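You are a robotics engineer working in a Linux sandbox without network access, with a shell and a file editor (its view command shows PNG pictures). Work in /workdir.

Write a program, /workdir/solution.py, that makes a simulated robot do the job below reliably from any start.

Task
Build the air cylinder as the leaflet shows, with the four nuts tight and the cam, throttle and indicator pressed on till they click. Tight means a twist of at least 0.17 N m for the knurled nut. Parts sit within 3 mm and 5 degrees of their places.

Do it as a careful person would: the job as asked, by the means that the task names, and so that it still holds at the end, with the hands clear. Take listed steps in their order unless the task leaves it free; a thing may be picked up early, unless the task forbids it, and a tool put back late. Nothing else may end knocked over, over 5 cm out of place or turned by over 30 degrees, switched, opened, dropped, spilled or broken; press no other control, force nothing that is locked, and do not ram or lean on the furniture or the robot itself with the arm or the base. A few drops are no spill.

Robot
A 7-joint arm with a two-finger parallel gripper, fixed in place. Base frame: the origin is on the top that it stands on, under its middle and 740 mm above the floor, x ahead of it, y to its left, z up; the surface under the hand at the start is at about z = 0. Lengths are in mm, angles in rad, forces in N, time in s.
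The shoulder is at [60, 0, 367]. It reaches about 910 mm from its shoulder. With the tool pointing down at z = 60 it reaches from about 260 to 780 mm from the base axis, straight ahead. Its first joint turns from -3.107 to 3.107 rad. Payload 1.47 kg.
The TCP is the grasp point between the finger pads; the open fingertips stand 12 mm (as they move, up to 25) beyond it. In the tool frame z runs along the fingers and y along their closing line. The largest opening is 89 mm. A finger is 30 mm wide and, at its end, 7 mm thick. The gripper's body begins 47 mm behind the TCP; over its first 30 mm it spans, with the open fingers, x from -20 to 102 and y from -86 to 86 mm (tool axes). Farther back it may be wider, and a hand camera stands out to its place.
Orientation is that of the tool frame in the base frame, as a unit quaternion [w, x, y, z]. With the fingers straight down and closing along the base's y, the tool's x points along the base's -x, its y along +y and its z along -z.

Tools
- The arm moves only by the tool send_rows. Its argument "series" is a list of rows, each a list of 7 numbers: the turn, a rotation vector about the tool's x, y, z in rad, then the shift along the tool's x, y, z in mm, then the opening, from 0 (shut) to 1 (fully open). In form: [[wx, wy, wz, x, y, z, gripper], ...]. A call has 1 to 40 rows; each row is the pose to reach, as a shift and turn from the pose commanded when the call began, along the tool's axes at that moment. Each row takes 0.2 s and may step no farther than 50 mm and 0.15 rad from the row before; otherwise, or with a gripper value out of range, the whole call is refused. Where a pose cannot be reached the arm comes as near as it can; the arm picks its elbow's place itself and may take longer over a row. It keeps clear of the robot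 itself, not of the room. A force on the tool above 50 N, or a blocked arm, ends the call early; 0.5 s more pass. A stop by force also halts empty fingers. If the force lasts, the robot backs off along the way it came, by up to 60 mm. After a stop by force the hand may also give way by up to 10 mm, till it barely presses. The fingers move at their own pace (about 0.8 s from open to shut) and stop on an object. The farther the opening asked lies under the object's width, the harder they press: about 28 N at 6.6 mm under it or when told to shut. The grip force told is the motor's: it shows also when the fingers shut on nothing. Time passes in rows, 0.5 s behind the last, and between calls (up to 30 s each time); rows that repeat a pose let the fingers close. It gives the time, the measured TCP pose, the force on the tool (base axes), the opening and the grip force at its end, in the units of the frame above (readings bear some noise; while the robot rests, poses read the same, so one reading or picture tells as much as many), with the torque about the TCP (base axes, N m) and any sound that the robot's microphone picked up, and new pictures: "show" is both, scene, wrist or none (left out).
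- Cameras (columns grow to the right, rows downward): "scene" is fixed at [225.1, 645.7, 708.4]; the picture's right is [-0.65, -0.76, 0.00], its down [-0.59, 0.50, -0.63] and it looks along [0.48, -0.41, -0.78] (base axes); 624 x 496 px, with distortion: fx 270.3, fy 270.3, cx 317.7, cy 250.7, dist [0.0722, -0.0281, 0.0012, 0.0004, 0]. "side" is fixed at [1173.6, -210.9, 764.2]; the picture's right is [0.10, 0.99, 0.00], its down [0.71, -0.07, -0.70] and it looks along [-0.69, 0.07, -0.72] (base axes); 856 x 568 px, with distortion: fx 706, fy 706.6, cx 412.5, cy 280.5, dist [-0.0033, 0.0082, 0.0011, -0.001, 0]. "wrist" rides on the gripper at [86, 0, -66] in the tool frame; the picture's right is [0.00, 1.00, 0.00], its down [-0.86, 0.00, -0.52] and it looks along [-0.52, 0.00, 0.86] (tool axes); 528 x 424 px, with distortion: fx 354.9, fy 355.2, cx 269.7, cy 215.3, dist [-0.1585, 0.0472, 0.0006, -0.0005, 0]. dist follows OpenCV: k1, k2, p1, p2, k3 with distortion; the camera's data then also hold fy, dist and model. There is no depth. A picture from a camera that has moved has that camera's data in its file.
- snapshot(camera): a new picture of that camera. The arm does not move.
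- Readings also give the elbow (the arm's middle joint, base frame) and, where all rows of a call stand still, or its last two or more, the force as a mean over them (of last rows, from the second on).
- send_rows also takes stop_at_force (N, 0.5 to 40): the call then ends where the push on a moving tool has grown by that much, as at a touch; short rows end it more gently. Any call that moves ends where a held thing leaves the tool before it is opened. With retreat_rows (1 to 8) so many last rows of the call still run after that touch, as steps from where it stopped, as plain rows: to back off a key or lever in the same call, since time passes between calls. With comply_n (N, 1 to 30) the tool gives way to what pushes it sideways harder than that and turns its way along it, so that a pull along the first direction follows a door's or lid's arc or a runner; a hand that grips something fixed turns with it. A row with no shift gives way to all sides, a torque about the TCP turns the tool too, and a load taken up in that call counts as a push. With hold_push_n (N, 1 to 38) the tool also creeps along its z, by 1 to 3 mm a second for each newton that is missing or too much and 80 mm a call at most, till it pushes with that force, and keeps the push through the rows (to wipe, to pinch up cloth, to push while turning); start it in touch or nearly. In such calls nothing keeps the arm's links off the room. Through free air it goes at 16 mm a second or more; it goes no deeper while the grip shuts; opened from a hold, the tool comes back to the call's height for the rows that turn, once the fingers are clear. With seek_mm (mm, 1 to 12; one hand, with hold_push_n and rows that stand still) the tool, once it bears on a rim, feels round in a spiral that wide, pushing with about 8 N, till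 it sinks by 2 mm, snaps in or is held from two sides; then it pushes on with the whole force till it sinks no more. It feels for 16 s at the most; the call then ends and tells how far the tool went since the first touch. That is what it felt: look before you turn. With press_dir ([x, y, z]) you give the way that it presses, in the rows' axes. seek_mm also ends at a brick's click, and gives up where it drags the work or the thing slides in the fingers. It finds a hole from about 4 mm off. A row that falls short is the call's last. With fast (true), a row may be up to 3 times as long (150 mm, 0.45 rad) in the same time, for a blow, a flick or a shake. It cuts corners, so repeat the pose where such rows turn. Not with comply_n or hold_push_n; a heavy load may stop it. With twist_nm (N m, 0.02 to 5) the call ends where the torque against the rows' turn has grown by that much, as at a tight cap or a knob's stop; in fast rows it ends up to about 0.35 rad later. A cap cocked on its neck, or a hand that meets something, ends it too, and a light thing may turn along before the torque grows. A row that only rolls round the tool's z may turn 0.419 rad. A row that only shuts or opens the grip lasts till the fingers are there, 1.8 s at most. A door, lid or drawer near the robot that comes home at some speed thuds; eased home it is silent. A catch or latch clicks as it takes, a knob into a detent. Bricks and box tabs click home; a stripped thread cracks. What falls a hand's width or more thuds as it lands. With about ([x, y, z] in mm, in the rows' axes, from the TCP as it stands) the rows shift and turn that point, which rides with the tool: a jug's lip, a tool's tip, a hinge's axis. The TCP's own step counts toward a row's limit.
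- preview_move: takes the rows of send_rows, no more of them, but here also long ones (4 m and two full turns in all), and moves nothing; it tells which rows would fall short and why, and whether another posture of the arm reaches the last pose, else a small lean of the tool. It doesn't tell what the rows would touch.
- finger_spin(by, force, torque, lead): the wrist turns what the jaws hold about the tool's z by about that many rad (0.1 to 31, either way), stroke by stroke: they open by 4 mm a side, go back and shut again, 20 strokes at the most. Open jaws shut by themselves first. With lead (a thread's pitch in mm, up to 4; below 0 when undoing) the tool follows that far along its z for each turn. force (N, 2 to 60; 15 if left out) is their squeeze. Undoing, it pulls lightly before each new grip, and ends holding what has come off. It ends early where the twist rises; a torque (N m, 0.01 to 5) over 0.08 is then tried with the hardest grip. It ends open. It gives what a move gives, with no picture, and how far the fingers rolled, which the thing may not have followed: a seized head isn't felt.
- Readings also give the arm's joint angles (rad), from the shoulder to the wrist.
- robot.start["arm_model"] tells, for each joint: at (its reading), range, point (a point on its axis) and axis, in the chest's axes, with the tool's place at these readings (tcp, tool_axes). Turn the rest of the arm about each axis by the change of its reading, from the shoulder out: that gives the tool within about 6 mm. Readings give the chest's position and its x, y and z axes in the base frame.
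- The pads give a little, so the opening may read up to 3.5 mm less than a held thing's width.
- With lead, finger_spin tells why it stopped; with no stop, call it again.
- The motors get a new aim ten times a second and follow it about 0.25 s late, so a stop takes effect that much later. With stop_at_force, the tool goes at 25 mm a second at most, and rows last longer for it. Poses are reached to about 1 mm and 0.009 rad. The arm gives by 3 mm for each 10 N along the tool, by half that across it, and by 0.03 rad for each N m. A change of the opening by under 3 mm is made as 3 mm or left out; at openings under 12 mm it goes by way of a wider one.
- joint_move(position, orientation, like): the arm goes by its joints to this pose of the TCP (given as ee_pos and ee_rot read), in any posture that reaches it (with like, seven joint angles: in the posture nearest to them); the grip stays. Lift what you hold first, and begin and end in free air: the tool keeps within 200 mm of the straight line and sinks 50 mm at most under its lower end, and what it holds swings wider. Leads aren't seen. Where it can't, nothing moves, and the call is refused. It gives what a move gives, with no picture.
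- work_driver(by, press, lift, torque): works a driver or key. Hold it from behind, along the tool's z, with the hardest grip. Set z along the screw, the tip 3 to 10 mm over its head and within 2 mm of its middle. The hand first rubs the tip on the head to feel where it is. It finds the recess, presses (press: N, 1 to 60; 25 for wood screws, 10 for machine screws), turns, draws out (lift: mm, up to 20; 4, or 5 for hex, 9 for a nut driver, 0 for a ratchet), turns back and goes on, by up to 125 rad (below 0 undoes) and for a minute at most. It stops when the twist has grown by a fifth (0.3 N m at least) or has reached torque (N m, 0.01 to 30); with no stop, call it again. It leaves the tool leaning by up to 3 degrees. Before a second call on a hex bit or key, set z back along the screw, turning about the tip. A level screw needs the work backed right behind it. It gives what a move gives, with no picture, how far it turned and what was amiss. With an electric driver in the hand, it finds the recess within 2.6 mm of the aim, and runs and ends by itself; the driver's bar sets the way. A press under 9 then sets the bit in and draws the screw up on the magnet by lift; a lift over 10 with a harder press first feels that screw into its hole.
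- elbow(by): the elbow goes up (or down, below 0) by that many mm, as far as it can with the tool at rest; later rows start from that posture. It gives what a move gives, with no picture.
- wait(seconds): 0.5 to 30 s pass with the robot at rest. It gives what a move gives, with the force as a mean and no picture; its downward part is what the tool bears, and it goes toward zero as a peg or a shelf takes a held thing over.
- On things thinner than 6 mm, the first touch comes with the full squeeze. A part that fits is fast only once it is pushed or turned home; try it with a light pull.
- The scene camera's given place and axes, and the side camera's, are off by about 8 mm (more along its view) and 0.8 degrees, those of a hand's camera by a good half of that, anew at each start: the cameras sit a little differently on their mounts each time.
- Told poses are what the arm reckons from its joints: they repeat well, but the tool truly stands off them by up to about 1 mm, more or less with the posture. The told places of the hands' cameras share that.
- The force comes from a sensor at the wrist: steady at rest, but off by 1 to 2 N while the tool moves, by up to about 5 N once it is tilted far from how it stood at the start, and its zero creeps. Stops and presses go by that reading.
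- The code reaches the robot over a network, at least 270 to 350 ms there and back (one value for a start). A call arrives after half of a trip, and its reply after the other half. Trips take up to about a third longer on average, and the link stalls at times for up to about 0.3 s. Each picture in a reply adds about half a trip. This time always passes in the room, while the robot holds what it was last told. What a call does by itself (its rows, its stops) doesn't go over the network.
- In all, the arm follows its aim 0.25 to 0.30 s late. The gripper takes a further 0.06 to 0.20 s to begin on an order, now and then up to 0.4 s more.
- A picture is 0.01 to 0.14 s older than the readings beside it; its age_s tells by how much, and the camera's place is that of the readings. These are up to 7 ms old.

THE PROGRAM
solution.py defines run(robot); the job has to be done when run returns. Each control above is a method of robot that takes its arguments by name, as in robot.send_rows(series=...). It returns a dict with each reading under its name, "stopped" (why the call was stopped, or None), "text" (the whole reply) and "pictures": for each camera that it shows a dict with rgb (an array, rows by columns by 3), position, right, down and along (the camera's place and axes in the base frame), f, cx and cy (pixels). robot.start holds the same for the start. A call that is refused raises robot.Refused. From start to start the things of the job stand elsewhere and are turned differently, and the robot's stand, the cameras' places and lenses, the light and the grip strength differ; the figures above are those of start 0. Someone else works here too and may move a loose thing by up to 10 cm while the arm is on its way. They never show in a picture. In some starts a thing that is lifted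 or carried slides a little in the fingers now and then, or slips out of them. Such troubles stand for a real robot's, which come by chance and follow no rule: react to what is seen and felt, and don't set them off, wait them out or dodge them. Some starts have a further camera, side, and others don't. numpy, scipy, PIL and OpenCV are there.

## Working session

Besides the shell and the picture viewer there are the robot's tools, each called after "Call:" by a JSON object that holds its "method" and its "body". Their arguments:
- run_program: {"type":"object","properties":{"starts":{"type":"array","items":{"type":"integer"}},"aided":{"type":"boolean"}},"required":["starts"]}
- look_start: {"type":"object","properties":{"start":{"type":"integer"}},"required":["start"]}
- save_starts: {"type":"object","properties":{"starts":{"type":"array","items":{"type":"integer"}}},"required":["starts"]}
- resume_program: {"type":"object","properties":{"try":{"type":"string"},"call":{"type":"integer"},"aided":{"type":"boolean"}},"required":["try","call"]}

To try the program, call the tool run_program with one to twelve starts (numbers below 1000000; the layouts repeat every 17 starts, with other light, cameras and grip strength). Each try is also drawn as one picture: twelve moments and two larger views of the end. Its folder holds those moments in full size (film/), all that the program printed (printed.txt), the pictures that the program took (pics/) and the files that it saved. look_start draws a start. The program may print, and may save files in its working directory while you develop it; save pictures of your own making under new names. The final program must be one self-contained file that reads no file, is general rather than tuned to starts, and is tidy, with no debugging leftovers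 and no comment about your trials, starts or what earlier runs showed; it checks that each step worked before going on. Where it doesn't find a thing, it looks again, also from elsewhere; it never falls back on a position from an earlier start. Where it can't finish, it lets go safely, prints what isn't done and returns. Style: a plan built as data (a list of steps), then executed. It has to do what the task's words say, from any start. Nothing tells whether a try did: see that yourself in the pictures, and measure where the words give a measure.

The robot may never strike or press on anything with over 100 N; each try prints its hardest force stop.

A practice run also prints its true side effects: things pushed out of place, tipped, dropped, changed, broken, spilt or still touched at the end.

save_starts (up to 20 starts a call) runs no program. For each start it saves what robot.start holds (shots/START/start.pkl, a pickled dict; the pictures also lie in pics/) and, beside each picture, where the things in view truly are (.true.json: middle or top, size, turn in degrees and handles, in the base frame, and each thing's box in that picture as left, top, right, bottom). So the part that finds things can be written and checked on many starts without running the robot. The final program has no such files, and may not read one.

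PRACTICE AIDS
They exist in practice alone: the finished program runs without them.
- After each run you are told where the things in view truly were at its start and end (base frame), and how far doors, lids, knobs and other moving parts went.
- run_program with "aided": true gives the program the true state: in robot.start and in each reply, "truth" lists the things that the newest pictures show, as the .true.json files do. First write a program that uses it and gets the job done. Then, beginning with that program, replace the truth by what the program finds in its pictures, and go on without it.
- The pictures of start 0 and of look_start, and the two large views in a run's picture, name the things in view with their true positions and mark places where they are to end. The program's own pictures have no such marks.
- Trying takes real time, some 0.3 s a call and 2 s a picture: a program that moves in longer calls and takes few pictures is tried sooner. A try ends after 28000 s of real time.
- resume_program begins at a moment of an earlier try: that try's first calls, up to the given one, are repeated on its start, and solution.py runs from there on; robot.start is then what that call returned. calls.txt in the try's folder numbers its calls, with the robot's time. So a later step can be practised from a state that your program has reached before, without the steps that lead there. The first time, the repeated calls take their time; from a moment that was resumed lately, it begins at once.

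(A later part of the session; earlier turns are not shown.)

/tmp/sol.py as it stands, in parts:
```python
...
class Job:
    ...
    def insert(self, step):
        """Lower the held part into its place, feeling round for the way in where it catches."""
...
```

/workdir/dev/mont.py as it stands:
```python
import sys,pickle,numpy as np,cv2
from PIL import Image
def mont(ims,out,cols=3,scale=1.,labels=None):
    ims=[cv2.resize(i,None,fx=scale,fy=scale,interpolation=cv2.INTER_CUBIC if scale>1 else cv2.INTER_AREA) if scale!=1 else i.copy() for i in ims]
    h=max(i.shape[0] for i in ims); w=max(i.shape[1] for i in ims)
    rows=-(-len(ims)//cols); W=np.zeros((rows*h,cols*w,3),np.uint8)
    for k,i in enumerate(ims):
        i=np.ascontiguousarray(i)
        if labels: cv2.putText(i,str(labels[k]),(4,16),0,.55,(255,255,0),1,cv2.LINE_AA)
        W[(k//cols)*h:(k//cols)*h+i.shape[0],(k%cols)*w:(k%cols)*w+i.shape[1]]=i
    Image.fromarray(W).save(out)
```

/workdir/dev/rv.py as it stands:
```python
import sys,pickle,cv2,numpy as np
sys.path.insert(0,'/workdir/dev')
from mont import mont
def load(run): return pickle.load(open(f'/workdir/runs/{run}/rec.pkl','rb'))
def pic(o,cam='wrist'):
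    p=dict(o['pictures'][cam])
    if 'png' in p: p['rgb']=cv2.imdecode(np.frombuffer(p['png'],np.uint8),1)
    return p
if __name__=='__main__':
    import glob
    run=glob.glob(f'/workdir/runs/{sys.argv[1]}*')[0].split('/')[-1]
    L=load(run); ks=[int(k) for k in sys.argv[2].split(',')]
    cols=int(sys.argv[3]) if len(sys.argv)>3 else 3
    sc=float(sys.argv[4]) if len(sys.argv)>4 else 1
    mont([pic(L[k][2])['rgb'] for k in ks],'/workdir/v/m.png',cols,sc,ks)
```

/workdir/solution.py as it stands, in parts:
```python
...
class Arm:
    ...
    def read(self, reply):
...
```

```bash
cd /workdir; cat /tmp/mc1.txt | tail -50; head -70 runs/029_start282/notes.txt | cut -c1-260
```

```text
1 0 L3 cam [  97. -135.    0.] FAIL at [  97. -135.   12.] r140 tilt 0.00 (17.2s)
1 0 L4 throttle [165. -44.   0.] [r115 psi0.4 p-30 w48 e25 -> r410 psi-0.5 p0 ODD 1.2s] [r427 psi-2.1 p60 w17 e0 -> r368 psi2.6 p-30 0.3s]
1 0 L5 nut [ 356. -190.    0.] [r358 psi2.7 p-7 w22 e0 -> r373 psi0.0 p-7 ODD 3.2s] [r380 psi0.0 p0 w22 e0 -> r408 psi0.1 p0 0.1s]
1 0 L5 indicator [142. -32.   0.] FAIL at [142. -32.   8.] r108 tilt 1.57 (0.3s)
1 0 L6 cam [431. -83.   0.] [r378 psi1.8 p0 w22 e0 -> r390 psi0.0 p0 ODD 1.2s] [r380 psi0.0 p0 w22 e0 -> r499 psi-0.7 p0 0.1s]
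1 0 L8 spring [ 501. -131.    0.] [r460 psi1.5 p0 w36 e0 -> r540 psi0.0 p0 ODD 0.7s] [r530 psi0.0 p0 w36 e0 -> r411 psi-0.1 p0 0.1s]
1 0 L8 indicator [410. -51.   0.] FAIL at [410. -51.   8.] r354 tilt 1.57 (0.5s)
1 0 L11 sleeve [783. 346.   0.] FAIL at [783. 346.  10.] r801 tilt 0.00 (4.5s)
1 0 L11 cam [ 52. 214.   0.] FAIL at [ 52. 214.  11.] r214 tilt 0.00 (44.4s)
round 0 221 5
1 1 L4 nut [ 121. -131.    0.] FAIL at [ 121. -131.    8.] r145 tilt 0.00 (18.9s)
1 1 L7 nut [ 120. -126.    0.] FAIL at [ 120. -126.    8.] r140 tilt 0.00 (23.2s)
1 1 L8 indicator [271. -85.   0.] FAIL at [271. -85.   8.] r213 tilt 1.57 (2.4s)
round 1 442 8
1 2 L3 cam [  98. -148.    0.] FAIL at [  98. -148.   11.] r153 tilt 0.00 (19.6s)
1 2 L4 nut [132. -59.   0.] FAIL at [132. -59.   8.] r93 tilt 0.00 (9.0s)
1 2 L8 spring [ 459. -130.    0.] [r420 psi1.5 p7 w36 e0 -> r538 psi0.0 p7 ODD 1.3s] [r530 psi0.0 p0 w36 e0 -> r411 psi-0.1 p0 0.1s]
1 2 L15 cam [ 337. -369.    0.] FAIL at [ 337. -369.   12.] r461 tilt 0.00 (5.4s)
1 2 L16 nut [ 196. -145.    0.] [r199 psi1.5 p-23 w22 e0 -> r378 psi-0.5 p-22 ODD 3.5s] [r380 psi-0.3 p0 w22 e0 -> r546 psi-0.2 p0 0.1s]
round 2 663 11
1 3 L3 indicator [ 372. -145.    0.] [r344 psi1.5 p-23 w41 e0 -> r380 psi0.0 p0 ODD 0.4s] [r390 psi-1.6 p60 w16 e0 -> r306 psi1.7 p-30 0.1s]
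1 3 L8 indicator [430. -71.   0.] [r369 psi0.2 p30 w16 e0 -> r529 psi-1.5 p30 STRAIN 3.0s] [r529 psi-1.5 p60 w16 e0 -> r408 psi1.2 p-30 0.1s]
1 3 L11 sleeve [739. 306.   0.] [r733 psi-0.3 p8 w20 e0 -> r668 psi0.0 p7 ODD 2.8s] [r680 psi0.0 p0 w20 e0 -> r614 psi-0.2 p0 0.1s]
1 3 L11 cam [129. 189.   0.] FAIL at [129. 189.  12.] r201 tilt 0.00 (62.9s)
round 3 884 12
1 4 L9 throttle [ 453. -153.    0.] FAIL at [ 453. -153.    9.] r413 tilt 1.57 (0.7s)
round 4 1105 13
1 5 L3 cam [ 236. -133.    0.] FAIL at [ 236. -133.   12.] r220 tilt 0.00 (5.7s)
1 5 L8 indicator [ 328. -119.    0.] [r293 psi1.8 p0 w41 e0 -> r530 psi-0.5 p0 ODD 0.8s] [r527 psi-2.1 p0 w16 e0 -> r398 psi-1.4 p90 0.3s]
1 5 L11 cam [ 97. 186.   0.] FAIL at [ 97. 186.  11.] r189 tilt 0.00 (45.0s)
round 5 1326 15
[18 t=35 rt=35 cpu=3] leaflet 1.5321044921875 Fit(x=array([-0.92, 10.46, -0.  ]), match=0.44387975232354526, count=261)
[18 t=35 rt=36 cpu=3] fixtures 0.7217473746713671
[28 t=56 rt=57 cpu=8] calib 5 Fit(x=array([-4.96, -3.16, -5.52, -0.  , -0.  , -0.  ,  3.77, -5.77,  0.01]), match=0.6422602403792449, count=4476)
[28 t=56 rt=62 cpu=13] stock holder [(array([ 188., -167.,    9.]), array([1.16, 0.74, 0.78, 8.  ]))]
[28 t=56 rt=63 cpu=13] stock cap [(array([ 720., -409.,   18.]), array([1.34, 0.94, 0.85, 2.  ]))]
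[28 t=56 rt=64 cpu=14] stock piston [(array([ 477., -441.,   64.]), array([1.12, 0.79, 0.61, 5.  ]))]
[28 t=56 rt=65 cpu=15] stock cam [(array([ 371., -145.,   12.]), array([1.13, 0.78, 0.64, 6.  ]))]
[28 t=56 rt=65 cpu=15] stock sleeve [(array([ 506., -499.,   10.]), array([0.95, 0.65, 0.59, 4.  ]))]
[28 t=56 rt=65 cpu=16] stock barrel [(array([ 626., -483.,   35.]), array([1.19, 0.88, 0.62, 3.  ]))]
[28 t=56 rt=68 cpu=18] stock indicator [(array([ 167., -233.,    8.]), array([0.96, 0.71, 0.45, 7.  ]))]
[28 t=56 rt=77 cpu=27] stock throttle [(array([ 457., -241.,    9.]), array([1.08, 0.77, 0.56, 8.  ]))]
[28 t=56 rt=77 cpu=28] stock bush [(array([ 624., -574.,   12.]), array([1.16, 0.81, 0.71, 3.  ]))]
[28 t=56 rt=78 cpu=29] stock spring [(array([ 590., -278.,   21.]), array([1.12, 0.85, 0.49, 6.  ]))]
[28 t=56 rt=83 cpu=33] stock nut [(array([ 274., -160.,    9.]), array([1.17, 0.75, 0.78, 8.  ])), (array([352.,  -2.,   8.]), array([1.16, 0.77, 0.73, 6.  ])), (array([294., -99.,   8.]), array([1.15, 0.73, 0.78, 8.  ])), (array([248.,  11.,   8.]), array([1.
[28 t=56 rt=83 cpu=33] DONE survey: table None
[30 t=94 rt=102 cpu=34] move barrel [740.94  -0.71  50.87   0.     0.26] [677.09  -0.72  50.87   0.     0.26] False
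[32 t=100 rt=107 cpu=35] spot barrel [-1.67  3.56  0.  ] 0.0 0.87 True
[35 t=109 rt=114 cpu=35] spot barrel [-0.37 -0.01  0.  ] 0.0 1.42 True
[36 t=112 rt=116 cpu=35] H [-11.06  -0.    49.12] [-10.35  -0.    49.89] 46.4
[39 t=115 rt=121 cpu=35] held Fit(x=array([ 0.09,  0.38, -0.06,  0.  ]), match=0.5363500799451556, count=112) Fit(x=array([ 0.04,  0.39, -0.01,  0.  ]), match=0.5482672623225621, count=112) 1.3
[44 t=125 rt=131 cpu=35] move barrel [679.7   -0.72  71.25   0.     0.  ] [417.84  -0.81 101.25  -0.63   0.  ] True
[46 t=127 rt=134 cpu=36] spot barrel [ 0.58 -0.19 -0.  ] 0.0 1.34 True
[49 t=135 rt=143 cpu=36] spot barrel [-0.32  0.06  0.  ] 0.0 1.38 True
[50 t=138 rt=146 cpu=36] H [-0.11  0.   71.6 ] [ 0.    0.   71.25] 46.4
[53 t=141 rt=151 cpu=36] held Fit(x=array([ 0.62,  0.3 , -0.19,  0.01]), match=0.4494128160073724, count=142) Fit(x=array([0.08, 0.26, 0.21, 0.  ]), match=0.4206661170637104, count=142) 0.9
[56 t=152 rt=166 cpu=36] held Fit(x=array([ 0.34,  0.01, -0.52, -0.01]), match=0.5537253305421653, count=141) Fit(x=array([ 0.11, -0.06, -0.34, -0.01]), match=0.5043743832010619, count=142) 0.7
[56 t=152 rt=166 cpu=37] base Fit(x=array([ 0.42, -0.21,  0.  ]), match=0.5056476977047504, count=298)
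[58 t=156 rt=172 cpu=37] probe [-0.53  0.62 30.8 ] [-0.6  0.1  0.6]
[61 t=160 rt=176 cpu=37] base Fit(x=array([-0.17, -0.21, -0.  ]), match=0.6098974578234614, count=392)
[61 t=160 rt=176 cpu=37] seated barrel Fit(x=array([ 0.42, -0.21,  0.65]), match=0.6742599202979426, count=161)
[61 t=160 rt=176 cpu=37] DONE set in: barrel None
[61 t=160 rt=176 cpu=37] move piston [607.43  -0.81 117.05   0.     0.  ] [417.79  -0.81 152.05  -0.63   0.  ] True
[63 t=162 rt=179 cpu=37] spot piston [-0.63  1.41  0.  ] 0.0 1.52 True
[66 t=169 rt=186 cpu=38] spot piston [-0.02 -0.24  0.  ] 0.0 1.55 True
[67 t=172 rt=188 cpu=38] H [  0.34   0.   116.  ] [  0.     0.   117.05] 10.0
[70 t=174 rt=193 cpu=38] held Fit(x=array([0.08, 0.35, 0.03, 0.01]), match=0.30174033249480814, count=158) Fit(x=array([-0.02,  0.29,  4.33, -0.  ]), match=0.3803104664544639, count=159) 5.9
[73 t=181 rt=202 cpu=38] held Fit(x=array([-0.25,  0.87, -0.27,  0.  ]), match=0.25759821613942546, count=127) Fit(x=array([-0.  ,  0.91,  0.04, -0.01]), match=0.24952538068904434, count=129) 2.2
[73 t=181 rt=202 cpu=38] base Fit(x=array([-0.18,  0.18, -0.  ]), match=0.6269678477660275, count=427)
[74 t=183 rt=205 cpu=38] probe [  0.34   0.71 127.  ] [-0.1  0.1  0.7]
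[75 t=185 rt=208 cpu=38] push [  0.76   0.96 126.7 ] [-0.3  0.2  1. ]
[76 t=194 rt=221 cpu=38] seek [16.35 -1.72 57.4 ] [ 0.  -1.1  1. ] 
[79 t=198 rt=228 cpu=38] held Fit(x=array([ 0.04,  0.71,  0.17, -0.02]), match=0.21655986815925657, count=127) Fit(x=array([-0.  ,  0.49, -0.14, -0.02]), match=0.19900674895038756, count=127) 2.1
[79 t=198 rt=228 cpu=38] base Fit(x=array([-0.09,  0.14, -0.  ]), match=0.6141848110544156, count=431)
[81 t=208 rt=238 cpu=38] probe [-0.2  -0.19 32.7 ] [-0.1 -1.3  0.6]
[84 t=212 rt=242 cpu=38] base Fit(x=array([-0.01, -0.13,  0.  ]), match=0.6638069886427659, count=416)
[84 t=212 rt=243 cpu=38] seated piston Fit(x=array([0.25, 0.1 , 0.12]), match=0.13200374155737168, count=179)
[86 t=216 rt=246 cpu=39] base Fit(x=array([0.1 , 1.05, 0.  ]), match=0.6723049284745362, count=347)
[86 t=216 rt=246 cpu=39] seated piston Fit(x=array([ 0.26, -0.04, -0.87]), match=0.15927783741670495, count=170)
[88 t=219 rt=250 cpu=39] base Fit(x=array([-0.05, -0.89, -0.01]), match=0.6333951538837911, count=487)
[88 t=219 rt=250 cpu=39] seated piston Fit(x=array([ 1.24, -0.2 , -2.32]), match=0.43034874309193005, count=176)
[88 t=219 rt=250 cpu=39] DONE set in: piston None
[88 t=219 rt=250 cpu=39] move sleeve [668.92  -0.84  32.19   0.     0.  ] [417.81  -0.81 129.19  -0.64   0.  ] True
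[90 t=222 rt=254 cpu=39] spot sleeve [-0.96  2.93  0.  ] 0.0 1.71 True
[93 t=232 rt=263 cpu=40] spot sleeve [-0.25  0.04 -0.  ] 0.0 1.73 True
[94 t=234 rt=265 cpu=40] H [-0.1  0.  32.6] [ 0.    0.   32.19] 19.2
[97 t=237 rt=271 cpu=40] held Fit(x=array([-0.37,  0.45, -0.14, -0.01]), match=0.7754693661095962, count=53) Fit(x=array([-0.05,  0.38, -0.48, -0.02]), match=0.7937164306640625, count=53) 1.6
[100 t=244 rt=284 cpu=40] held Fit(x=array([-0.38, -0.09, -0.2 , -0.01]), match=0.946852630039431, count=53) Fit(x=array([-0.04, -0.08, -0.59, -0.02]), match=0.9454733775212214, count=52) 1.4
[100 t=244 rt=284 cpu=40] base Fit(x=array([-0.08, -0.13,  0.  ]), match=0.6751998174758185, count=420)
[102 t=255 rt=293 cpu=40] probe [-0.08  0.16 94.91] [-0.4  0.   0.1]
[105 t=259 rt=298 cpu=40] base Fit(x=array([-0.05,  0.01,  0.  ]), match=0.6837457305756375, count=402)
[105 t=259 rt=298 cpu=40] seated sleeve Fit(x=array([0.57, 0.4 , 0.65]), match=0.1580320420812388, count=61)
[107 t=262 rt=300 cpu=40] base Fit(x=array([-0.04,  0.75,  0.  ]), match=0.5519897367325297, count=326)
[107 t=262 rt=300 cpu=40] seated sleeve Fit(x=array([-0.02, -0.16, -0.08]), match=0.023725364208221435, count=50)
[109 t=267 rt=304 cpu=41] base Fit(x=array([-1.45, -0.63, -0.  ]), match=0.6735230182630444, count=442)
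[109 t=267 rt=304 cpu=41] seated sleeve Fit(x=array([-0.05,  0.24, -0.39]), match=0.108121653397878, count=48)
[111 t=270 rt=307 cpu=41] base Fit(x=array([ 1.76, -0.13,  0.  ]), match=0.6815307923128133, count=399)
[111 t=270 rt=307 cpu=41] seated sleeve Fit(x=array([-0.29,  0.04,  0.33]), match=0.16021658769294397, count=67)
[111 t=270 rt=307 cpu=41] TROUBLE the sleeve is not in its place
[115 t=276 rt=313 cpu=42] refind [(0.65, array([-0.94,  1.7 ,  0.83])), (0.65, array([-0.92,  1.7 ,  0.79]))]
[115 t=276 rt=313 cpu=42] base Fit(x=array([ 0.09, -0.54,  0.  ]), match=0.6241791403505224, count=338)
```

View /workdir/runs/029_start282/film.png

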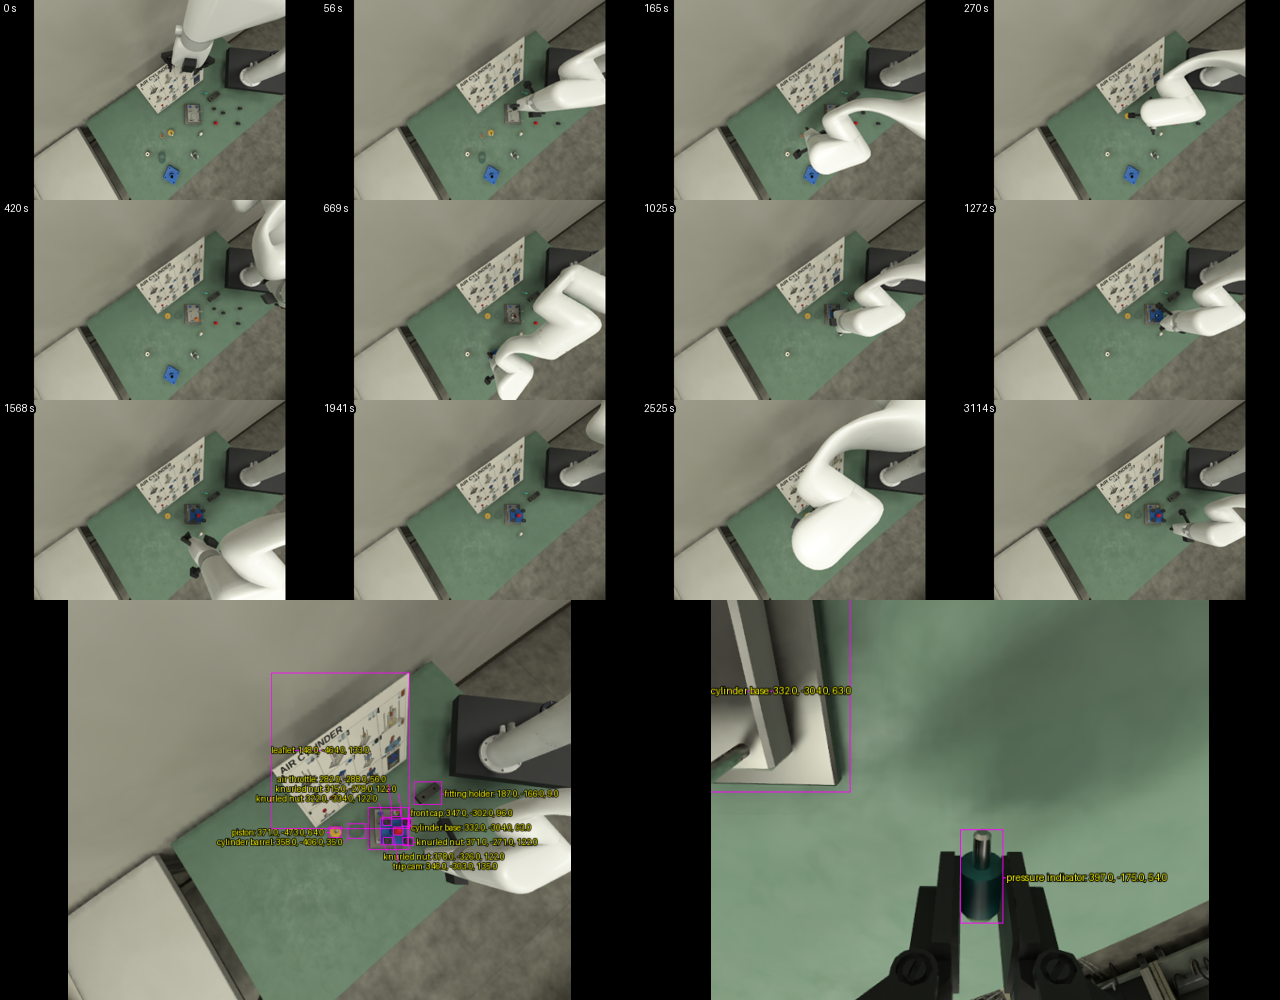

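```bash
cd /workdir; cat > dev/t60.py <<'E'
import sys; sys.path.insert(0,'dev')
from rv import load
L=load(sys.argv[1]); names=sys.argv[2].split(','); a,b=int(sys.argv[3]),int(sys.argv[4])
for k,(n,kw,o) in enumerate(L[a:b],a):
    if isinstance(o,str): print(k,o); continue
    tr=[(t['name'].split()[-1],[round(v) for v in t['centre']],round(t.get('tilt',0))) for t in o.get('truth',[]) if t['name'].split()[-1] in names] if n=='snapshot' else ''
    print(k,n,round(o['t']),[round(v) for v in o['ee_pos']],o['finger_gap'],o['force'],(o['stopped'] or '')[:50],o.get('heard') or '',tr)
E
python dev/t60.py 029_start282 barrel,piston,sleeve 53 112; python dev/rv.py 029_start282 56,61,63,66,70,73,79,84,86,88,90,100 4 0.7
```

```text
Traceback (most recent call last):
  File "/workdir/dev/t60.py", line 7, in <module>
    print(k,n,round(o['t']),[round(v) for v in o['ee_pos']],o['finger_gap'],o['force'],(o['stopped'] or '')[:50],o.get('heard') or '',tr)
                    ~^^^^^
KeyError: 't'
```

View /workdir/v/m.png

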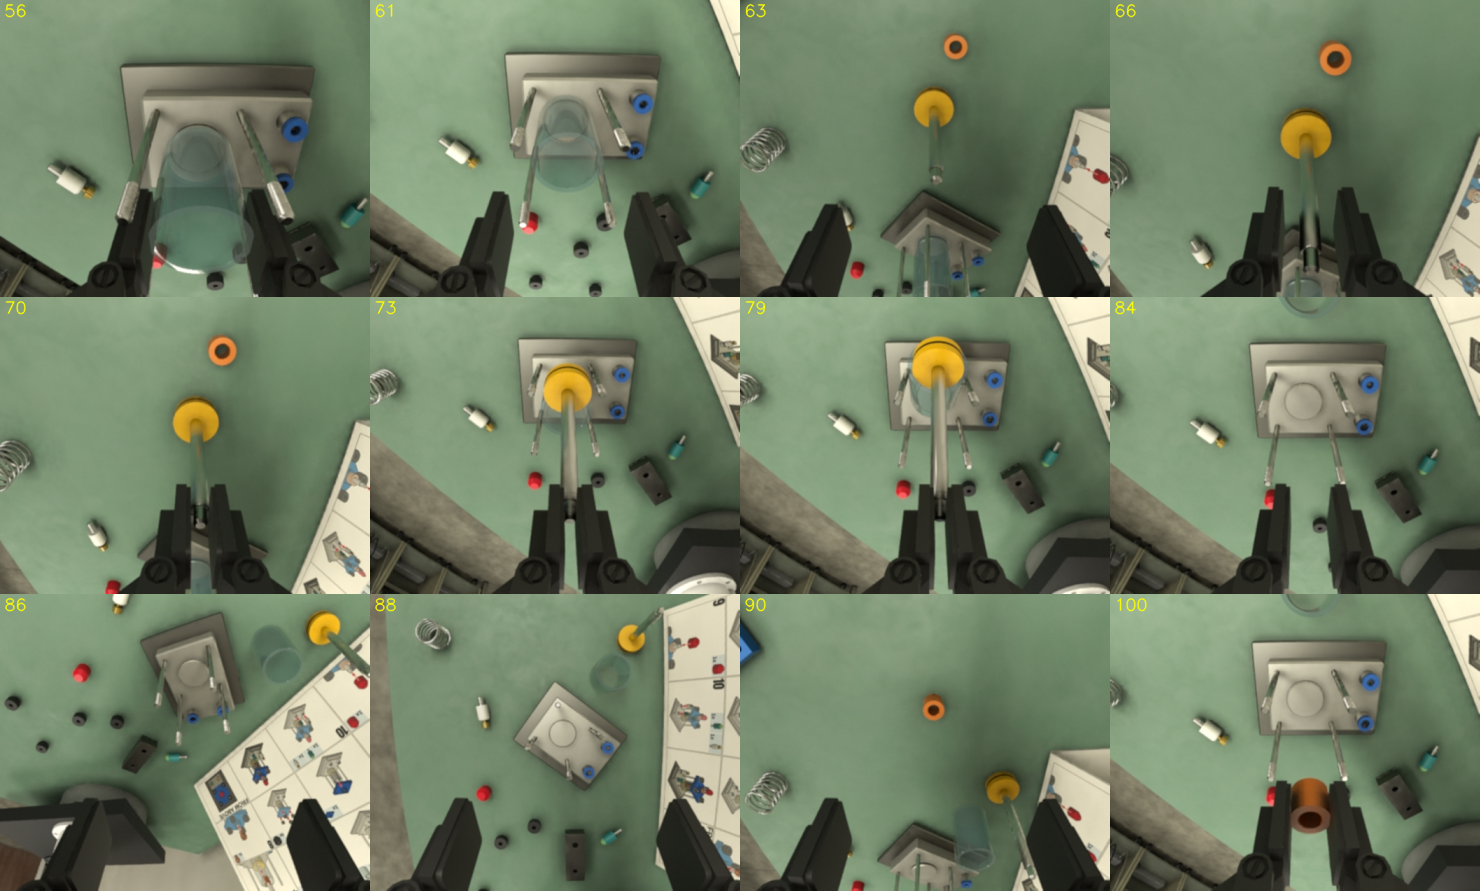

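```bash
cd /workdir; cat > dev/t60.py <<'E'
import sys; sys.path.insert(0,'dev')
from rv import load
L=load(sys.argv[1]); names=sys.argv[2].split(','); a,b=int(sys.argv[3]),int(sys.argv[4])
for k,(n,kw,o) in enumerate(L[a:b],a):
    if isinstance(o,str): print(k,o); continue
    tr=[(t['name'].split()[-1],[round(v,1) for v in t['centre']],round(t.get('tilt',0),1)) for t in o.get('truth',[]) if t['name'].split()[-1] in names]
    if n=='snapshot': print(k,'   snap',tr)
    else: print(k,n,round(o['t']),[round(v,1) for v in o['ee_pos']],o['finger_gap'],o['force'],(o['stopped'] or '')[:70],o.get('heard') or '',{a:b for a,b in kw.items() if a!='series'})
E
python dev/t60.py 029_start282 barrel,piston,sleeve 56 92; python - <<'E'
import sys; sys.path.insert(0,'/workdir/dev')
from rv import load
L=load('029_start282')
for k in (74,75,76,77,78,80,81,82,83): print(k,L[k][2]['text'][:700].replace('\n',' | '),'\n')
E
```

```text
56    snap [('barrel', [348.0, -302.0, 78.0], 0), ('piston', [477.0, -439.0, 64.0], 0), ('sleeve', [505.0, -495.0, 10.0], 0)]
57 send_rows 154 [347.5, -303.5, 109.1] 46.4 [-0.5, 0.1, -0.1]   {'stop_at_force': 5}
58 send_rows 156 [347.7, -303.3, 102.4] 46.4 [-0.6, 0.1, 0.6] stopped in row 5: the force on the tool changed by as much as was aske  {'stop_at_force': 3.5}
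59 send_rows 158 [347.7, -303.7, 102.4] 58.4 [-0.4, 0.1, 0.3]   {}
60 send_rows 160 [347.2, -303.5, 164.9] 58.4 [-0.4, 0.0, 0.0]   {}
61    snap [('barrel', [348.0, -302.0, 65.0], 0), ('piston', [477.0, -439.0, 64.0], 0), ('sleeve', [505.0, -495.0, 10.0], 0)]
62 send_rows 162 [476.7, -442.1, 175.9] 88.8 [-0.6, 0.1, -0.1]   {}
63    snap [('barrel', [348.0, -302.0, 65.0], 0), ('piston', [477.0, -439.0, 64.0], 0), ('sleeve', [505.0, -495.0, 10.0], 0)]
64 send_rows 165 [476.6, -441.8, 176.4] 26.0 [-0.4, 0.0, 0.0]   {}
65 send_rows 169 [476.7, -440.5, 116.0] 26.0 [-0.2, -0.1, 0.3]   {'stop_at_force': 5}
66    snap [('barrel', [348.0, -302.0, 65.0], 0), ('piston', [477.0, -439.0, 64.0], 0), ('sleeve', [505.0, -495.0, 10.0], 0)]
67 send_rows 172 [476.7, -440.6, 116.1] 10.0 [-0.2, 0.1, 0.3]   {}
68 send_rows 173 [476.7, -439.7, 125.0] 10.0 [-0.1, 0.0, -0.8]   {'stop_at_force': 12}
69 send_rows 174 [476.9, -439.6, 139.4] 10.0 [-0.2, 0.1, 0.1]   {}
70    snap [('barrel', [348.0, -302.0, 65.0], 0), ('piston', [477.0, -438.0, 64.0], 0), ('sleeve', [505.0, -495.0, 10.0], 0)]
71 send_rows 179 [346.3, -304.5, 257.2] 6.8 [0.0, 0.2, -0.6]   {}
72 send_rows 181 [347.3, -304.3, 243.2] 6.8 [0.0, -0.3, 0.8] stopped in row 5: the force on the tool changed by as much as was aske  {'stop_at_force': 5}
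73    snap [('barrel', [347.0, -302.0, 65.0], 0), ('piston', [349.0, -316.0, 165.0], 14), ('sleeve', [505.0, -495.0, 10.0], 0)]
74 send_rows 183 [347.3, -304.5, 243.0] 6.8 [-0.1, 0.1, 0.7] stopped in row 3: the force on the tool changed by as much as was aske  {'stop_at_force': 5}
75 send_rows 185 [347.4, -304.4, 242.7] 6.8 [-0.3, 0.2, 1.0] stopped in row 6: the force on the tool changed by as much as was aske  {'stop_at_force': 7}
76 send_rows 194 [347.1, -308.2, 172.8] 6.8 [0.0, -1.1, 1.0]   {'seek_mm': 3, 'hold_push_n': 8, 'press_dir': [0.003954814691826516, 0.004512929663510683, 0.9999819962912359]}
77 send_rows 197 [346.5, -308.0, 226.8] 6.8 [-0.1, 0.1, -0.6]   {}
78 send_rows 198 [347.3, -304.3, 225.6] 6.8 [-0.2, -0.2, 0.4]   {'stop_at_force': 5}
79    snap [('barrel', [351.0, -328.0, 71.0], 39), ('piston', [350.0, -328.0, 150.0], 26), ('sleeve', [505.0, -495.0, 10.0], 0)]
80 send_rows 200 [346.3, -303.6, 217.4] 6.8 [0.1, -0.2, -0.2]   {'stop_at_force': 5}
81 send_rows 208 [347.1, -303.6, 148.7] 6.8 [-0.1, -1.3, 0.6]   {'stop_at_force': 3.5}
82 send_rows 210 [347.2, -303.8, 148.7] 19.2 [-0.3, 0.2, 0.4]   {}
83 send_rows 212 [346.3, -303.4, 201.8] 19.2 [-0.2, 0.0, 0.1]   {}
84    snap [('barrel', [358.0, -406.0, 35.0], 180), ('piston', [371.0, -473.0, 64.0], 0), ('sleeve', [505.0, -495.0, 10.0], 0)]
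85 send_rows 216 [402.0, -316.0, 274.9] 88.8 [-0.3, -0.2, -0.3]   {}
86    snap [('barrel', [358.0, -406.0, 35.0], 180), ('piston', [371.0, -473.0, 64.0], 0), ('sleeve', [505.0, -495.0, 10.0], 0)]
87 send_rows 219 [331.7, -288.1, 286.4] 88.8 [-0.4, 0.4, 0.6]   {}
88    snap [('barrel', [358.0, -406.0, 35.0], 180), ('piston', [371.0, -473.0, 64.0], 0), ('sleeve', [505.0, -495.0, 10.0], 0)]
89 send_rows 222 [505.6, -498.8, 169.6] 88.8 [0.0, -0.4, 0.6]   {}
90    snap [('barrel', [358.0, -406.0, 35.0], 180), ('piston', [371.0, -473.0, 64.0], 0), ('sleeve', [505.0, -495.0, 10.0], 0)]
91 send_rows 225 [505.5, -498.9, 170.0] 35.6 [-0.2, 0.0, 0.2]   {}
74 t: 183.1 | ee_pos: [347.3, -304.5, 243.0] | ee_rot: [-0.004, 0.751, -0.66, -0.002] | force: [-0.1, 0.1, 0.7] | moment: [0.05, -0.02, 0.0] | finger_gap: 6.8 | grasp_force: 28.4 | joint angles: [-0.401, -0.054, -0.414, 2.356, -0.021, 0.841, 0.639] | elbow: [81.0, -32.3, 661.9] | joints allow a turn about the tool's z of: [2.269, -3.665] | chest position: [-0.1, -0.0, 367.2] | chest axes: [[1.0, 0.0, 0.0], [0.0, 1.0, 0.0], [0.0, 0.0, 1.0]] | stopped in row 3: the force on the tool changed by as much as was asked; the commanded pose now lies on the row's line, as far along as the tool got 

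75 t: 185.2 | ee_pos: [347.4, -304.4, 242.7] | ee_rot: [-0.003, 0.752, -0.659, 0.0] | force: [-0.3, 0.2, 1.0] | moment: [0.0, -0.07, 0.01] | finger_gap: 6.8 | grasp_force: 27.9 | joint angles: [-0.401, -0.058, -0.414, 2.361, -0.023, 0.833, 0.642] | elbow: [80.0, -31.9, 662.0] | joints allow a turn about the tool's z of: [2.269, -3.665] | chest position: [-0.1, -0.0, 367.2] | chest axes: [[1.0, 0.0, 0.0], [0.0, 1.0, 0.0], [0.0, 0.0, 1.0]] | stopped in row 6: the force on the tool changed by as much as was asked; the commanded pose now lies on the row's line, as far along as the tool got 

76 t: 193.8 | ee_pos: [347.1, -308.2, 172.8] | ee_rot: [0.037, 0.751, -0.659, 0.033] | force: [0.0, -1.1, 1.0] | mean force: [0.06, -0.65, 0.9] | moment: [-0.13, -0.05, 0.02] | finger_gap: 6.8 | grasp_force: 28.1 | joint angles: [-0.386, 0.077, -0.41, 2.484, -0.079, 0.517, 0.712] | elbow: [118.0, -46.0, 655.0] | joints allow a turn about the tool's z of: [3.142, -3.665] | the tool went since the first touch: [-0.6, -2.7, -69.4] | chest position: [-0.1, -0.0, 367.2] | chest axes: [[1.0, 0.0, 0.0], [0.0, 1.0, 0.0], [0.0, 0.0, 1.0]] 

77 t: 196.9 | ee_pos: [346.5, -308.0, 226.8] | ee_rot: [0.036, 0.751, -0.659, 0.031] | force: [-0.1, 0.1, -0.6] | moment: [0.0, -0.02, 0.01] | finger_gap: 6.8 | grasp_force: 27.5 | joint angles: [-0.384, -0.061, -0.412, 2.436, -0.141, 0.698, 0.75] | elbow: [80.1, -30.9, 661.9] | joints allow a turn about the tool's z of: [2.269, -3.84] | chest position: [-0.1, -0.0, 367.2] | chest axes: [[1.0, 0.0, 0.0], [0.0, 1.0, 0.0], [0.0, 0.0, 1.0]] 

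78 t: 198.2 | ee_pos: [347.3, -304.3, 225.6] | ee_rot: [0.001, 0.751, -0.66, -0.001] | force: [-0.2, -0.2, 0.4] | moment: [-0.07, -0.03, 0.0] | finger_gap: 6.8 | grasp_force: 28.5 | joint angles: [-0.384, -0.021, -0.429, 2.381, -0.014, 0.784, 0.639] | elbow: [89.8, -35.9, 661.2] | joints allow a turn about the tool's z of: [2.269, -3.665] | chest position: [-0.1, -0.0, 367.2] | chest axes: [[1.0, 0.0, 0.0], [0.0, 1.0, 0.0], [0.0, 0.0, 1.0]] 

80 t: 200.4 | ee_pos: [346.3, -303.6, 217.4] | ee_rot: [0.0, 0.752, -0.659, -0.001] | force: [0.1, -0.2, -0.2] | moment: [-0.05, -0.01, 0.01] | finger_gap: 6.8 | grasp_force: 27.7 | joint angles: [-0.384, -0.009, -0.429, 2.391, -0.007, 0.759, 0.632] | elbow: [93.9, -36.8, 660.0] | joints allow a turn about the tool's z of: [2.269, -3.665] | chest position: [-0.1, -0.0, 367.2] | chest axes: [[1.0, 0.0, 0.0], [0.0, 1.0, 0.0], [0.0, 0.0, 1.0]] 

81 t: 208.5 | ee_pos: [347.1, -303.6, 148.7] | ee_rot: [-0.001, 0.752, -0.659, -0.003] | force: [-0.1, -1.3, 0.6] | moment: [-0.09, -0.04, 0.0] | finger_gap: 6.8 | grasp_force: 27.9 | joint angles: [-0.398, 0.175, -0.407, 2.431, 0.133, 0.559, 0.529] | elbow: [143.1, -57.1, 647.1] | joints allow a turn about the tool's z of: [3.142, -3.665] | chest position: [-0.1, -0.0, 367.2] | chest axes: [[1.0, 0.0, 0.0], [0.0, 1.0, 0.0], [0.0, 0.0, 1.0]] 

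82 t: 210.2 | ee_pos: [347.2, -303.8, 148.7] | ee_rot: [-0.001, 0.748, -0.663, -0.003] | force: [-0.3, 0.2, 0.4] | mean force: [-0.21, -0.15, 0.33] | moment: [-0.03, -0.05, 0.01] | finger_gap: 19.2 | grasp_force: 0.0 | joint angles: [-0.398, 0.176, -0.407, 2.431, 0.134, 0.559, 0.536] | elbow: [143.1, -57.1, 647.1] | joints allow a turn about the tool's z of: [3.142, -3.665] | chest position: [-0.1, -0.0, 367.2] | chest axes: [[1.0, 0.0, 0.0], [0.0, 1.0, 0.0], [0.0, 0.0, 1.0]] 

83 t: 212.1 | ee_pos: [346.3, -303.4, 201.8] | ee_rot: [-0.001, 0.749, -0.663, -0.003] | force: [-0.2, 0.0, 0.1] | moment: [0.0, -0.03, 0.01] | finger_gap: 19.2 | grasp_force: 0.0 | joint angles: [-0.38, 0.03, -0.435, 2.405, 0.023, 0.714, 0.616] | elbow: [104.0, -42.0, 658.0] | joints allow a turn about the tool's z of: [2.443, -3.665] | chest position: [-0.1, -0.0, 367.2] | chest axes: [[1.0, 0.0, 0.0], [0.0, 1.0, 0.0], [0.0, 0.0, 1.0]] 
```

```bash
cd /workdir; ls dev cache | tr '\n' ' '; echo; ls runs | cut -c1-3 | uniq -c | tr '\n' ' '; du -sh runs; df -h . | tail -1; cat dev/rv.py | head -30; grep -l "track_held" dev/*.py; grep -l "is_seated" dev/*.py
```

```text
cache: 016_start0_mount.pkl 016_start0_s.pkl 016_start3_mount.pkl 016_start3_s.pkl 017_start3_s.pkl 018_start102_mount.pkl 018_start102_outline.pkl 018_start102_s.pkl 018_start104_mount.pkl 018_start104_outline.pkl 018_start104_s.pkl 018_start105_mount.pkl 018_start105_outline.pkl 018_start105_s.pkl 018_start106_cases.pkl 018_start106_mount.pkl 018_start106_outline.pkl 018_start106_s.pkl 018_start107_cases.pkl 018_start107_mount.pkl 018_start107_outline.pkl 018_start107_s.pkl 018_start108_cases.pkl 018_start108_mount.pkl 018_start108_outline.pkl 018_start108_s.pkl 018_start109_cases.pkl 018_start109_mount.pkl 018_start109_outline.pkl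 018_start109_s.pkl 018_start110_cases.pkl 018_start110_mount.pkl 018_start110_outline.pkl 018_start110_s.pkl 018_start111_cases.pkl 018_start111_mount.pkl 018_start111_outline.pkl 018_start111_s.pkl 018_start112_cases.pkl 018_start112_mount.pkl 018_start112_outline.pkl 018_start112_s.pkl 018_start113_cases.pkl 018_start113_mount.pkl 018_start113_outline.pkl 018_start113_s.pkl 018_start114_cases.pkl 018_start114_mount.pkl 018_start114_outline.pkl 018_start114_s.pkl 019_start119_s.pkl 019_start120_s.pkl 019_start124_s.pkl 019_start126_s.pkl 019_start128_s.pkl 019_start133_s.pkl 020_start136_s.pkl 020_start144_outline.pkl 020_start144_s.pkl 020_start148_outline.pkl 020_start148_s.pkl 020_start149_outline.pkl 020_start149_s.pkl 020_start150_outline.pkl 020_start150_s.pkl 020_start152_outline.pkl 020_start152_s.pkl 021_start154_s.pkl 021_start155_s.pkl 021_start156_s.pkl 021_start157_s.pkl 021_start158_s.pkl 021_start159_s.pkl 021_start160_s.pkl 021_start162_s.pkl 021_start163_s.pkl 021_start164_s.pkl 021_start165_s.pkl 021_start168_s.pkl 023_start170_s.pkl 023_start172_s.pkl 023_start174_s.pkl 023_start177_s.pkl 023_start180_s.pkl 023_start182_s.pkl 023_start185_s.pkl 023_start186_s.pkl 024_start204_outline.pkl 024_start204_s.pkl 024_start205_outline.pkl 024_start205_s.pkl 024_start206_outline.pkl 024_start206_s.pkl 024_start208_outline.pkl 024_start208_s.pkl 024_start211_outline.pkl 024_start211_s.pkl 024_start212_outline.pkl 024_start212_s.pkl 024_start215_outline.pkl 024_start215_s.pkl 024_start216_outline.pkl 024_start216_s.pkl 024_start217_outline.pkl 024_start217_s.pkl 024_start218_outline.pkl 024_start218_s.pkl 024_start219_outline.pkl 024_start219_s.pkl 024_start220_outline.pkl 024_start220_s.pkl 025_start223_outline.pkl 025_start223_s.pkl 025_start224_outline.pkl 025_start224_s.pkl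 025_start225_outline.pkl 025_start225_s.pkl 025_start226_outline.pkl 025_start226_s.pkl 025_start227_outline.pkl 025_start227_s.pkl 025_start230_outline.pkl 025_start230_s.pkl 025_start231_outline.pkl 025_start231_s.pkl 025_start233_outline.pkl 025_start233_s.pkl 025_start234_outline.pkl 025_start234_s.pkl 025_start235_outline.pkl 025_start235_s.pkl 025_start236_outline.pkl 025_start236_s.pkl 025_start237_outline.pkl 025_start237_s.pkl col.pkl inv_shuffle_1_11_cam.pkl inv_shuffle_3_9_cap.pkl inv_shuffle_4_7_cap.pkl inv_shuffle_7_3_nut.pkl multi.pkl multi2.pkl noway_023_start170_482.pkl noway_023_start174_264.pkl noway_023_start180_357.pkl noway_023_start180_817.pkl noway_023_start180_852.pkl noway_023_start182_302.pkl noway_025_start231_indicator.pkl postures.pkl spots_025_start223.pkl spots_025_start224.pkl spots_026_start238.pkl spots_026_start243.pkl spots_026_start245.pkl spots_026_start247.pkl spots_026_start248.pkl spots_026_start252.pkl twinA.pkl twinB.pkl  dev: c1_geom.py c2_shape.py c4_arm.py cases.py col.py col2.py col3.py crops.py data.py dj.py dump.py e1.py e2.py e3.py e4.py e5.py e6.py e7.py e8.py e9.py ed.py exp1.py exp2.py g1.npy g1.py g2.npy g2.py g3.py h_rec.py ikfit.py lib0.py mont.py pm.py replay.py replay_old.py rv.py scan.py stub.py t1.py t10.py t11.py t12.py t13.py t14.py t2.py t20.py t21.py t22.py t23.py t24.py t25.py t26.py t27.py t28.py t29.py t3.py t30.py t31.py t32.py t33.py t4.py t40.py t41.py t42.py t43.py t44.py t45.py t46.py t47.py t48.py t5.py t50.py t51.py t52.py t53.py t54.py t55.py t56.py t57.py t58.py t59.py t6.py t60.py t7.py t8.py t9.py tmc.py tplan.py tplan2.py x_drop.py x_lib.py x_vis.py 
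      1 002       1 003       1 004       1 005       1 006       1 007       1 008       1 009       1 010       1 011       4 012       2 013       5 014       1 015       2 016       1 017      12 018       6 019       6 020      12 021       1 022       8 023      12 024      12 025      12 026      12 027      12 028       1 029 10G	runs
/dev/vda        252G   14G   68G  18% /
import sys,pickle,cv2,numpy as np
sys.path.insert(0,'/workdir/dev')
from mont import mont
def load(run): return pickle.load(open(f'/workdir/runs/{run}/rec.pkl','rb'))
def pic(o,cam='wrist'):
    p=dict(o['pictures'][cam])
    if 'png' in p: p['rgb']=cv2.imdecode(np.frombuffer(p['png'],np.uint8),1)
    return p
if __name__=='__main__':
    import glob
    run=glob.glob(f'/workdir/runs/{sys.argv[1]}*')[0].split('/')[-1]
    L=load(run); ks=[int(k) for k in sys.argv[2].split(',')]
    cols=int(sys.argv[3]) if len(sys.argv)>3 else 3
    sc=float(sys.argv[4]) if len(sys.argv)>4 else 1
    mont([pic(L[k][2])['rgb'] for k in ks],'/workdir/v/m.png',cols,sc,ks)
dev/t22.py
dev/t25.py
```

```bash
cd /workdir; cat > dev/t61.py <<'E'
# natural slides: true pose of the held part in the tool frame at each snapshot vs. at the grasp
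import sys,glob,re; sys.path.insert(0,'dev')
from rv import load
import numpy as np
for d in sorted(glob.glob('runs/0*')):
    run=d.split('/')[-1]
    if int(run[:3]) not in (17,18,19,20,21,22,23,24,25,29): continue
    src=open(d+'/solution.py').read()
    if 'x_drop' in src or 'DROP_P' in src: continue
    try: L=load(run)
    except Exception as e: continue
    out=[]; g0=None
    for k,(n,kw,o) in enumerate(L):
        if isinstance(o,str) or n=='snapshot' or k==0: continue
        st=o['stopped'] or ''
        if n=='send_rows' and kw['series'][-1][6]==0 and o['finger_gap']>2 or 'left the tool' in st:
            if 'left the tool' in st: out.append(f'{k}:LEFT g0={g0} g={o["finger_gap"]} z={o["ee_pos"][2]:.0f}'); g0=None
            elif g0 is None: g0=o['finger_gap']
            elif abs(o['finger_gap']-g0)>0.8: out.append(f'{k}:gap {g0}->{o["finger_gap"]} z={o["ee_pos"][2]:.0f}'); g0=o['finger_gap']
        else: g0=None
    if out: print(run,out,flush=True)
E
timeout 550 python dev/t61.py
```

```text
017_start3 ['312:gap 22.1->21.1 z=150', '390:gap 22.1->21.1 z=149']
018_start102 ['464:gap 22.1->21.1 z=147', '479:gap 22.1->21.1 z=146', '499:gap 22.1->21.1 z=147']
018_start104 ['395:gap 22.0->21.2 z=147', '470:gap 22.0->21.2 z=147']
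018_start106 ['472:gap 22.1->21.1 z=150', '502:gap 22.1->21.1 z=149', '517:gap 22.1->21.1 z=150', '527:gap 22.1->21.1 z=150', '532:gap 22.1->21.1 z=150', '557:gap 22.1->21.1 z=149']
018_start107 ['511:gap 22.0->21.2 z=149', '516:gap 22.0->21.2 z=150', '561:gap 22.0->21.2 z=149', '606:gap 22.0->21.2 z=150', '616:gap 22.0->21.2 z=150']
018_start108 ['112:LEFT g0=34.8 g=0.0 z=133', '466:gap 22.1->21.3 z=146', '486:gap 22.1->21.3 z=146', '556:gap 22.1->21.3 z=147']
018_start109 ['130:LEFT g0=76.0 g=12.0 z=119', '569:LEFT g0=21.3 g=0.0 z=115', '638:LEFT g0=21.7 g=0.0 z=29']
018_start110 ['498:gap 22.0->21.2 z=150', '503:gap 22.0->21.2 z=149', '513:gap 22.0->21.2 z=150', '528:gap 22.0->21.2 z=150', '558:gap 22.0->21.2 z=150', '563:gap 22.0->21.2 z=149', '583:gap 22.0->21.2 z=150', '588:gap 22.0->21.2 z=150', '593:gap 22.0->21.2 z=150', '598:gap 22.0->21.2 z=149']
018_start111 ['407:gap 22.1->21.3 z=150', '417:gap 22.1->21.3 z=150', '422:gap 22.1->21.3 z=150', '437:gap 22.1->21.3 z=150', '447:gap 22.1->21.3 z=150', '467:gap 22.1->21.3 z=150', '477:gap 22.1->21.3 z=150', '482:gap 22.1->21.3 z=150', '507:gap 22.1->21.3 z=150', '512:gap 22.1->21.3 z=150', '517:gap 22.1->21.3 z=150', '527:gap 22.1->21.3 z=150']
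018_start112 ['409:gap 22.0->21.2 z=147', '424:gap 22.0->21.2 z=147', '454:gap 22.0->21.2 z=147', '469:gap 22.0->21.2 z=147', '474:gap 22.0->21.2 z=146', '499:gap 22.0->21.2 z=147', '504:gap 22.0->21.2 z=147', '509:gap 22.0->21.2 z=147', '519:gap 22.0->21.2 z=147']
018_start113 ['423:gap 22.1->21.1 z=146', '538:gap 22.1->21.1 z=147']
018_start114 ['395:gap 22.0->21.2 z=147', '405:gap 22.0->21.2 z=146', '440:gap 22.0->21.2 z=147', '465:gap 22.0->21.2 z=147', '485:gap 22.0->21.2 z=146', '490:gap 22.0->21.2 z=146', '495:gap 22.0->21.2 z=146', '525:gap 22.0->21.2 z=146']
019_start133 ['94:gap 22.1->21.3 z=151']
020_start149 ['226:gap 22.1->21.1 z=201', '260:gap 22.1->21.1 z=148', '344:gap 22.1->21.1 z=150', '374:gap 22.1->21.1 z=149', '381:gap 22.1->21.1 z=150', '430:gap 22.1->21.1 z=150', '441:gap 22.1->21.1 z=150', '490:gap 22.1->21.1 z=150']
020_start150 ['86:LEFT g0=20.0 g=0.0 z=117', '187:LEFT g0=21.6 g=0.0 z=160', '439:gap 22.1->21.2 z=150', '459:gap 22.1->21.2 z=150', '480:gap 22.1->21.2 z=150']
021_start154 ['238:LEFT g0=21.7 g=0.0 z=123']
021_start156 ['332:gap 22.0->21.2 z=150']
021_start159 ['289:gap 22.1->21.3 z=149', '366:gap 22.1->21.3 z=150']
021_start160 ['137:LEFT g0=76.1 g=33.1 z=58', '223:gap 22.1->21.1 z=167', '320:gap 22.1->21.1 z=149']
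021_start163 ['368:gap 22.1->21.1 z=150']
023_start180 ['730:gap 21.6->20.8 z=222']
024_start205 ['284:gap 22.0->21.2 z=149', '368:gap 22.0->21.2 z=150', '391:gap 22.0->21.2 z=149']
024_start211 ['107:gap 75.9->69.9 z=47']
024_start216 ['357:gap 22.0->21.1 z=149', '387:gap 22.0->21.1 z=150', '401:gap 22.0->21.1 z=150']
024_start217 ['257:gap 22.1->21.3 z=150']
024_start218 ['367:gap 22.0->21.2 z=150', '399:gap 22.0->21.2 z=150']
024_start219 ['382:gap 22.0->21.2 z=150', '403:gap 22.0->21.2 z=150']
024_start220 ['109:LEFT g0=76.0 g=12.1 z=49']
025_start225 ['342:LEFT g0=21.9 g=0.0 z=101']
025_start227 ['121:LEFT g0=76.0 g=59.3 z=45', '432:LEFT g0=21.7 g=0.0 z=183']
025_start231 ['203:LEFT g0=21.4 g=0.0 z=103']
025_start233 ['163:LEFT g0=76.0 g=35.2 z=51', '444:gap 22.1->21.1 z=150']
025_start235 ['238:gap 22.0->21.2 z=149', '251:LEFT g0=21.2 g=0.0 z=64', '459:LEFT g0=22.0 g=0.0 z=64', '476:gap 22.0->21.2 z=53', '478:LEFT g0=21.2 g=0.0 z=87', '497:LEFT g0=22.0 g=0.0 z=56']
029_start282 ['71:gap 10.0->6.8 z=257', '208:gap 20.0->19.2 z=57', '386:gap 22.0->21.2 z=149', '531:gap 22.0->21.2 z=150', '566:gap 22.0->21.2 z=150']
```

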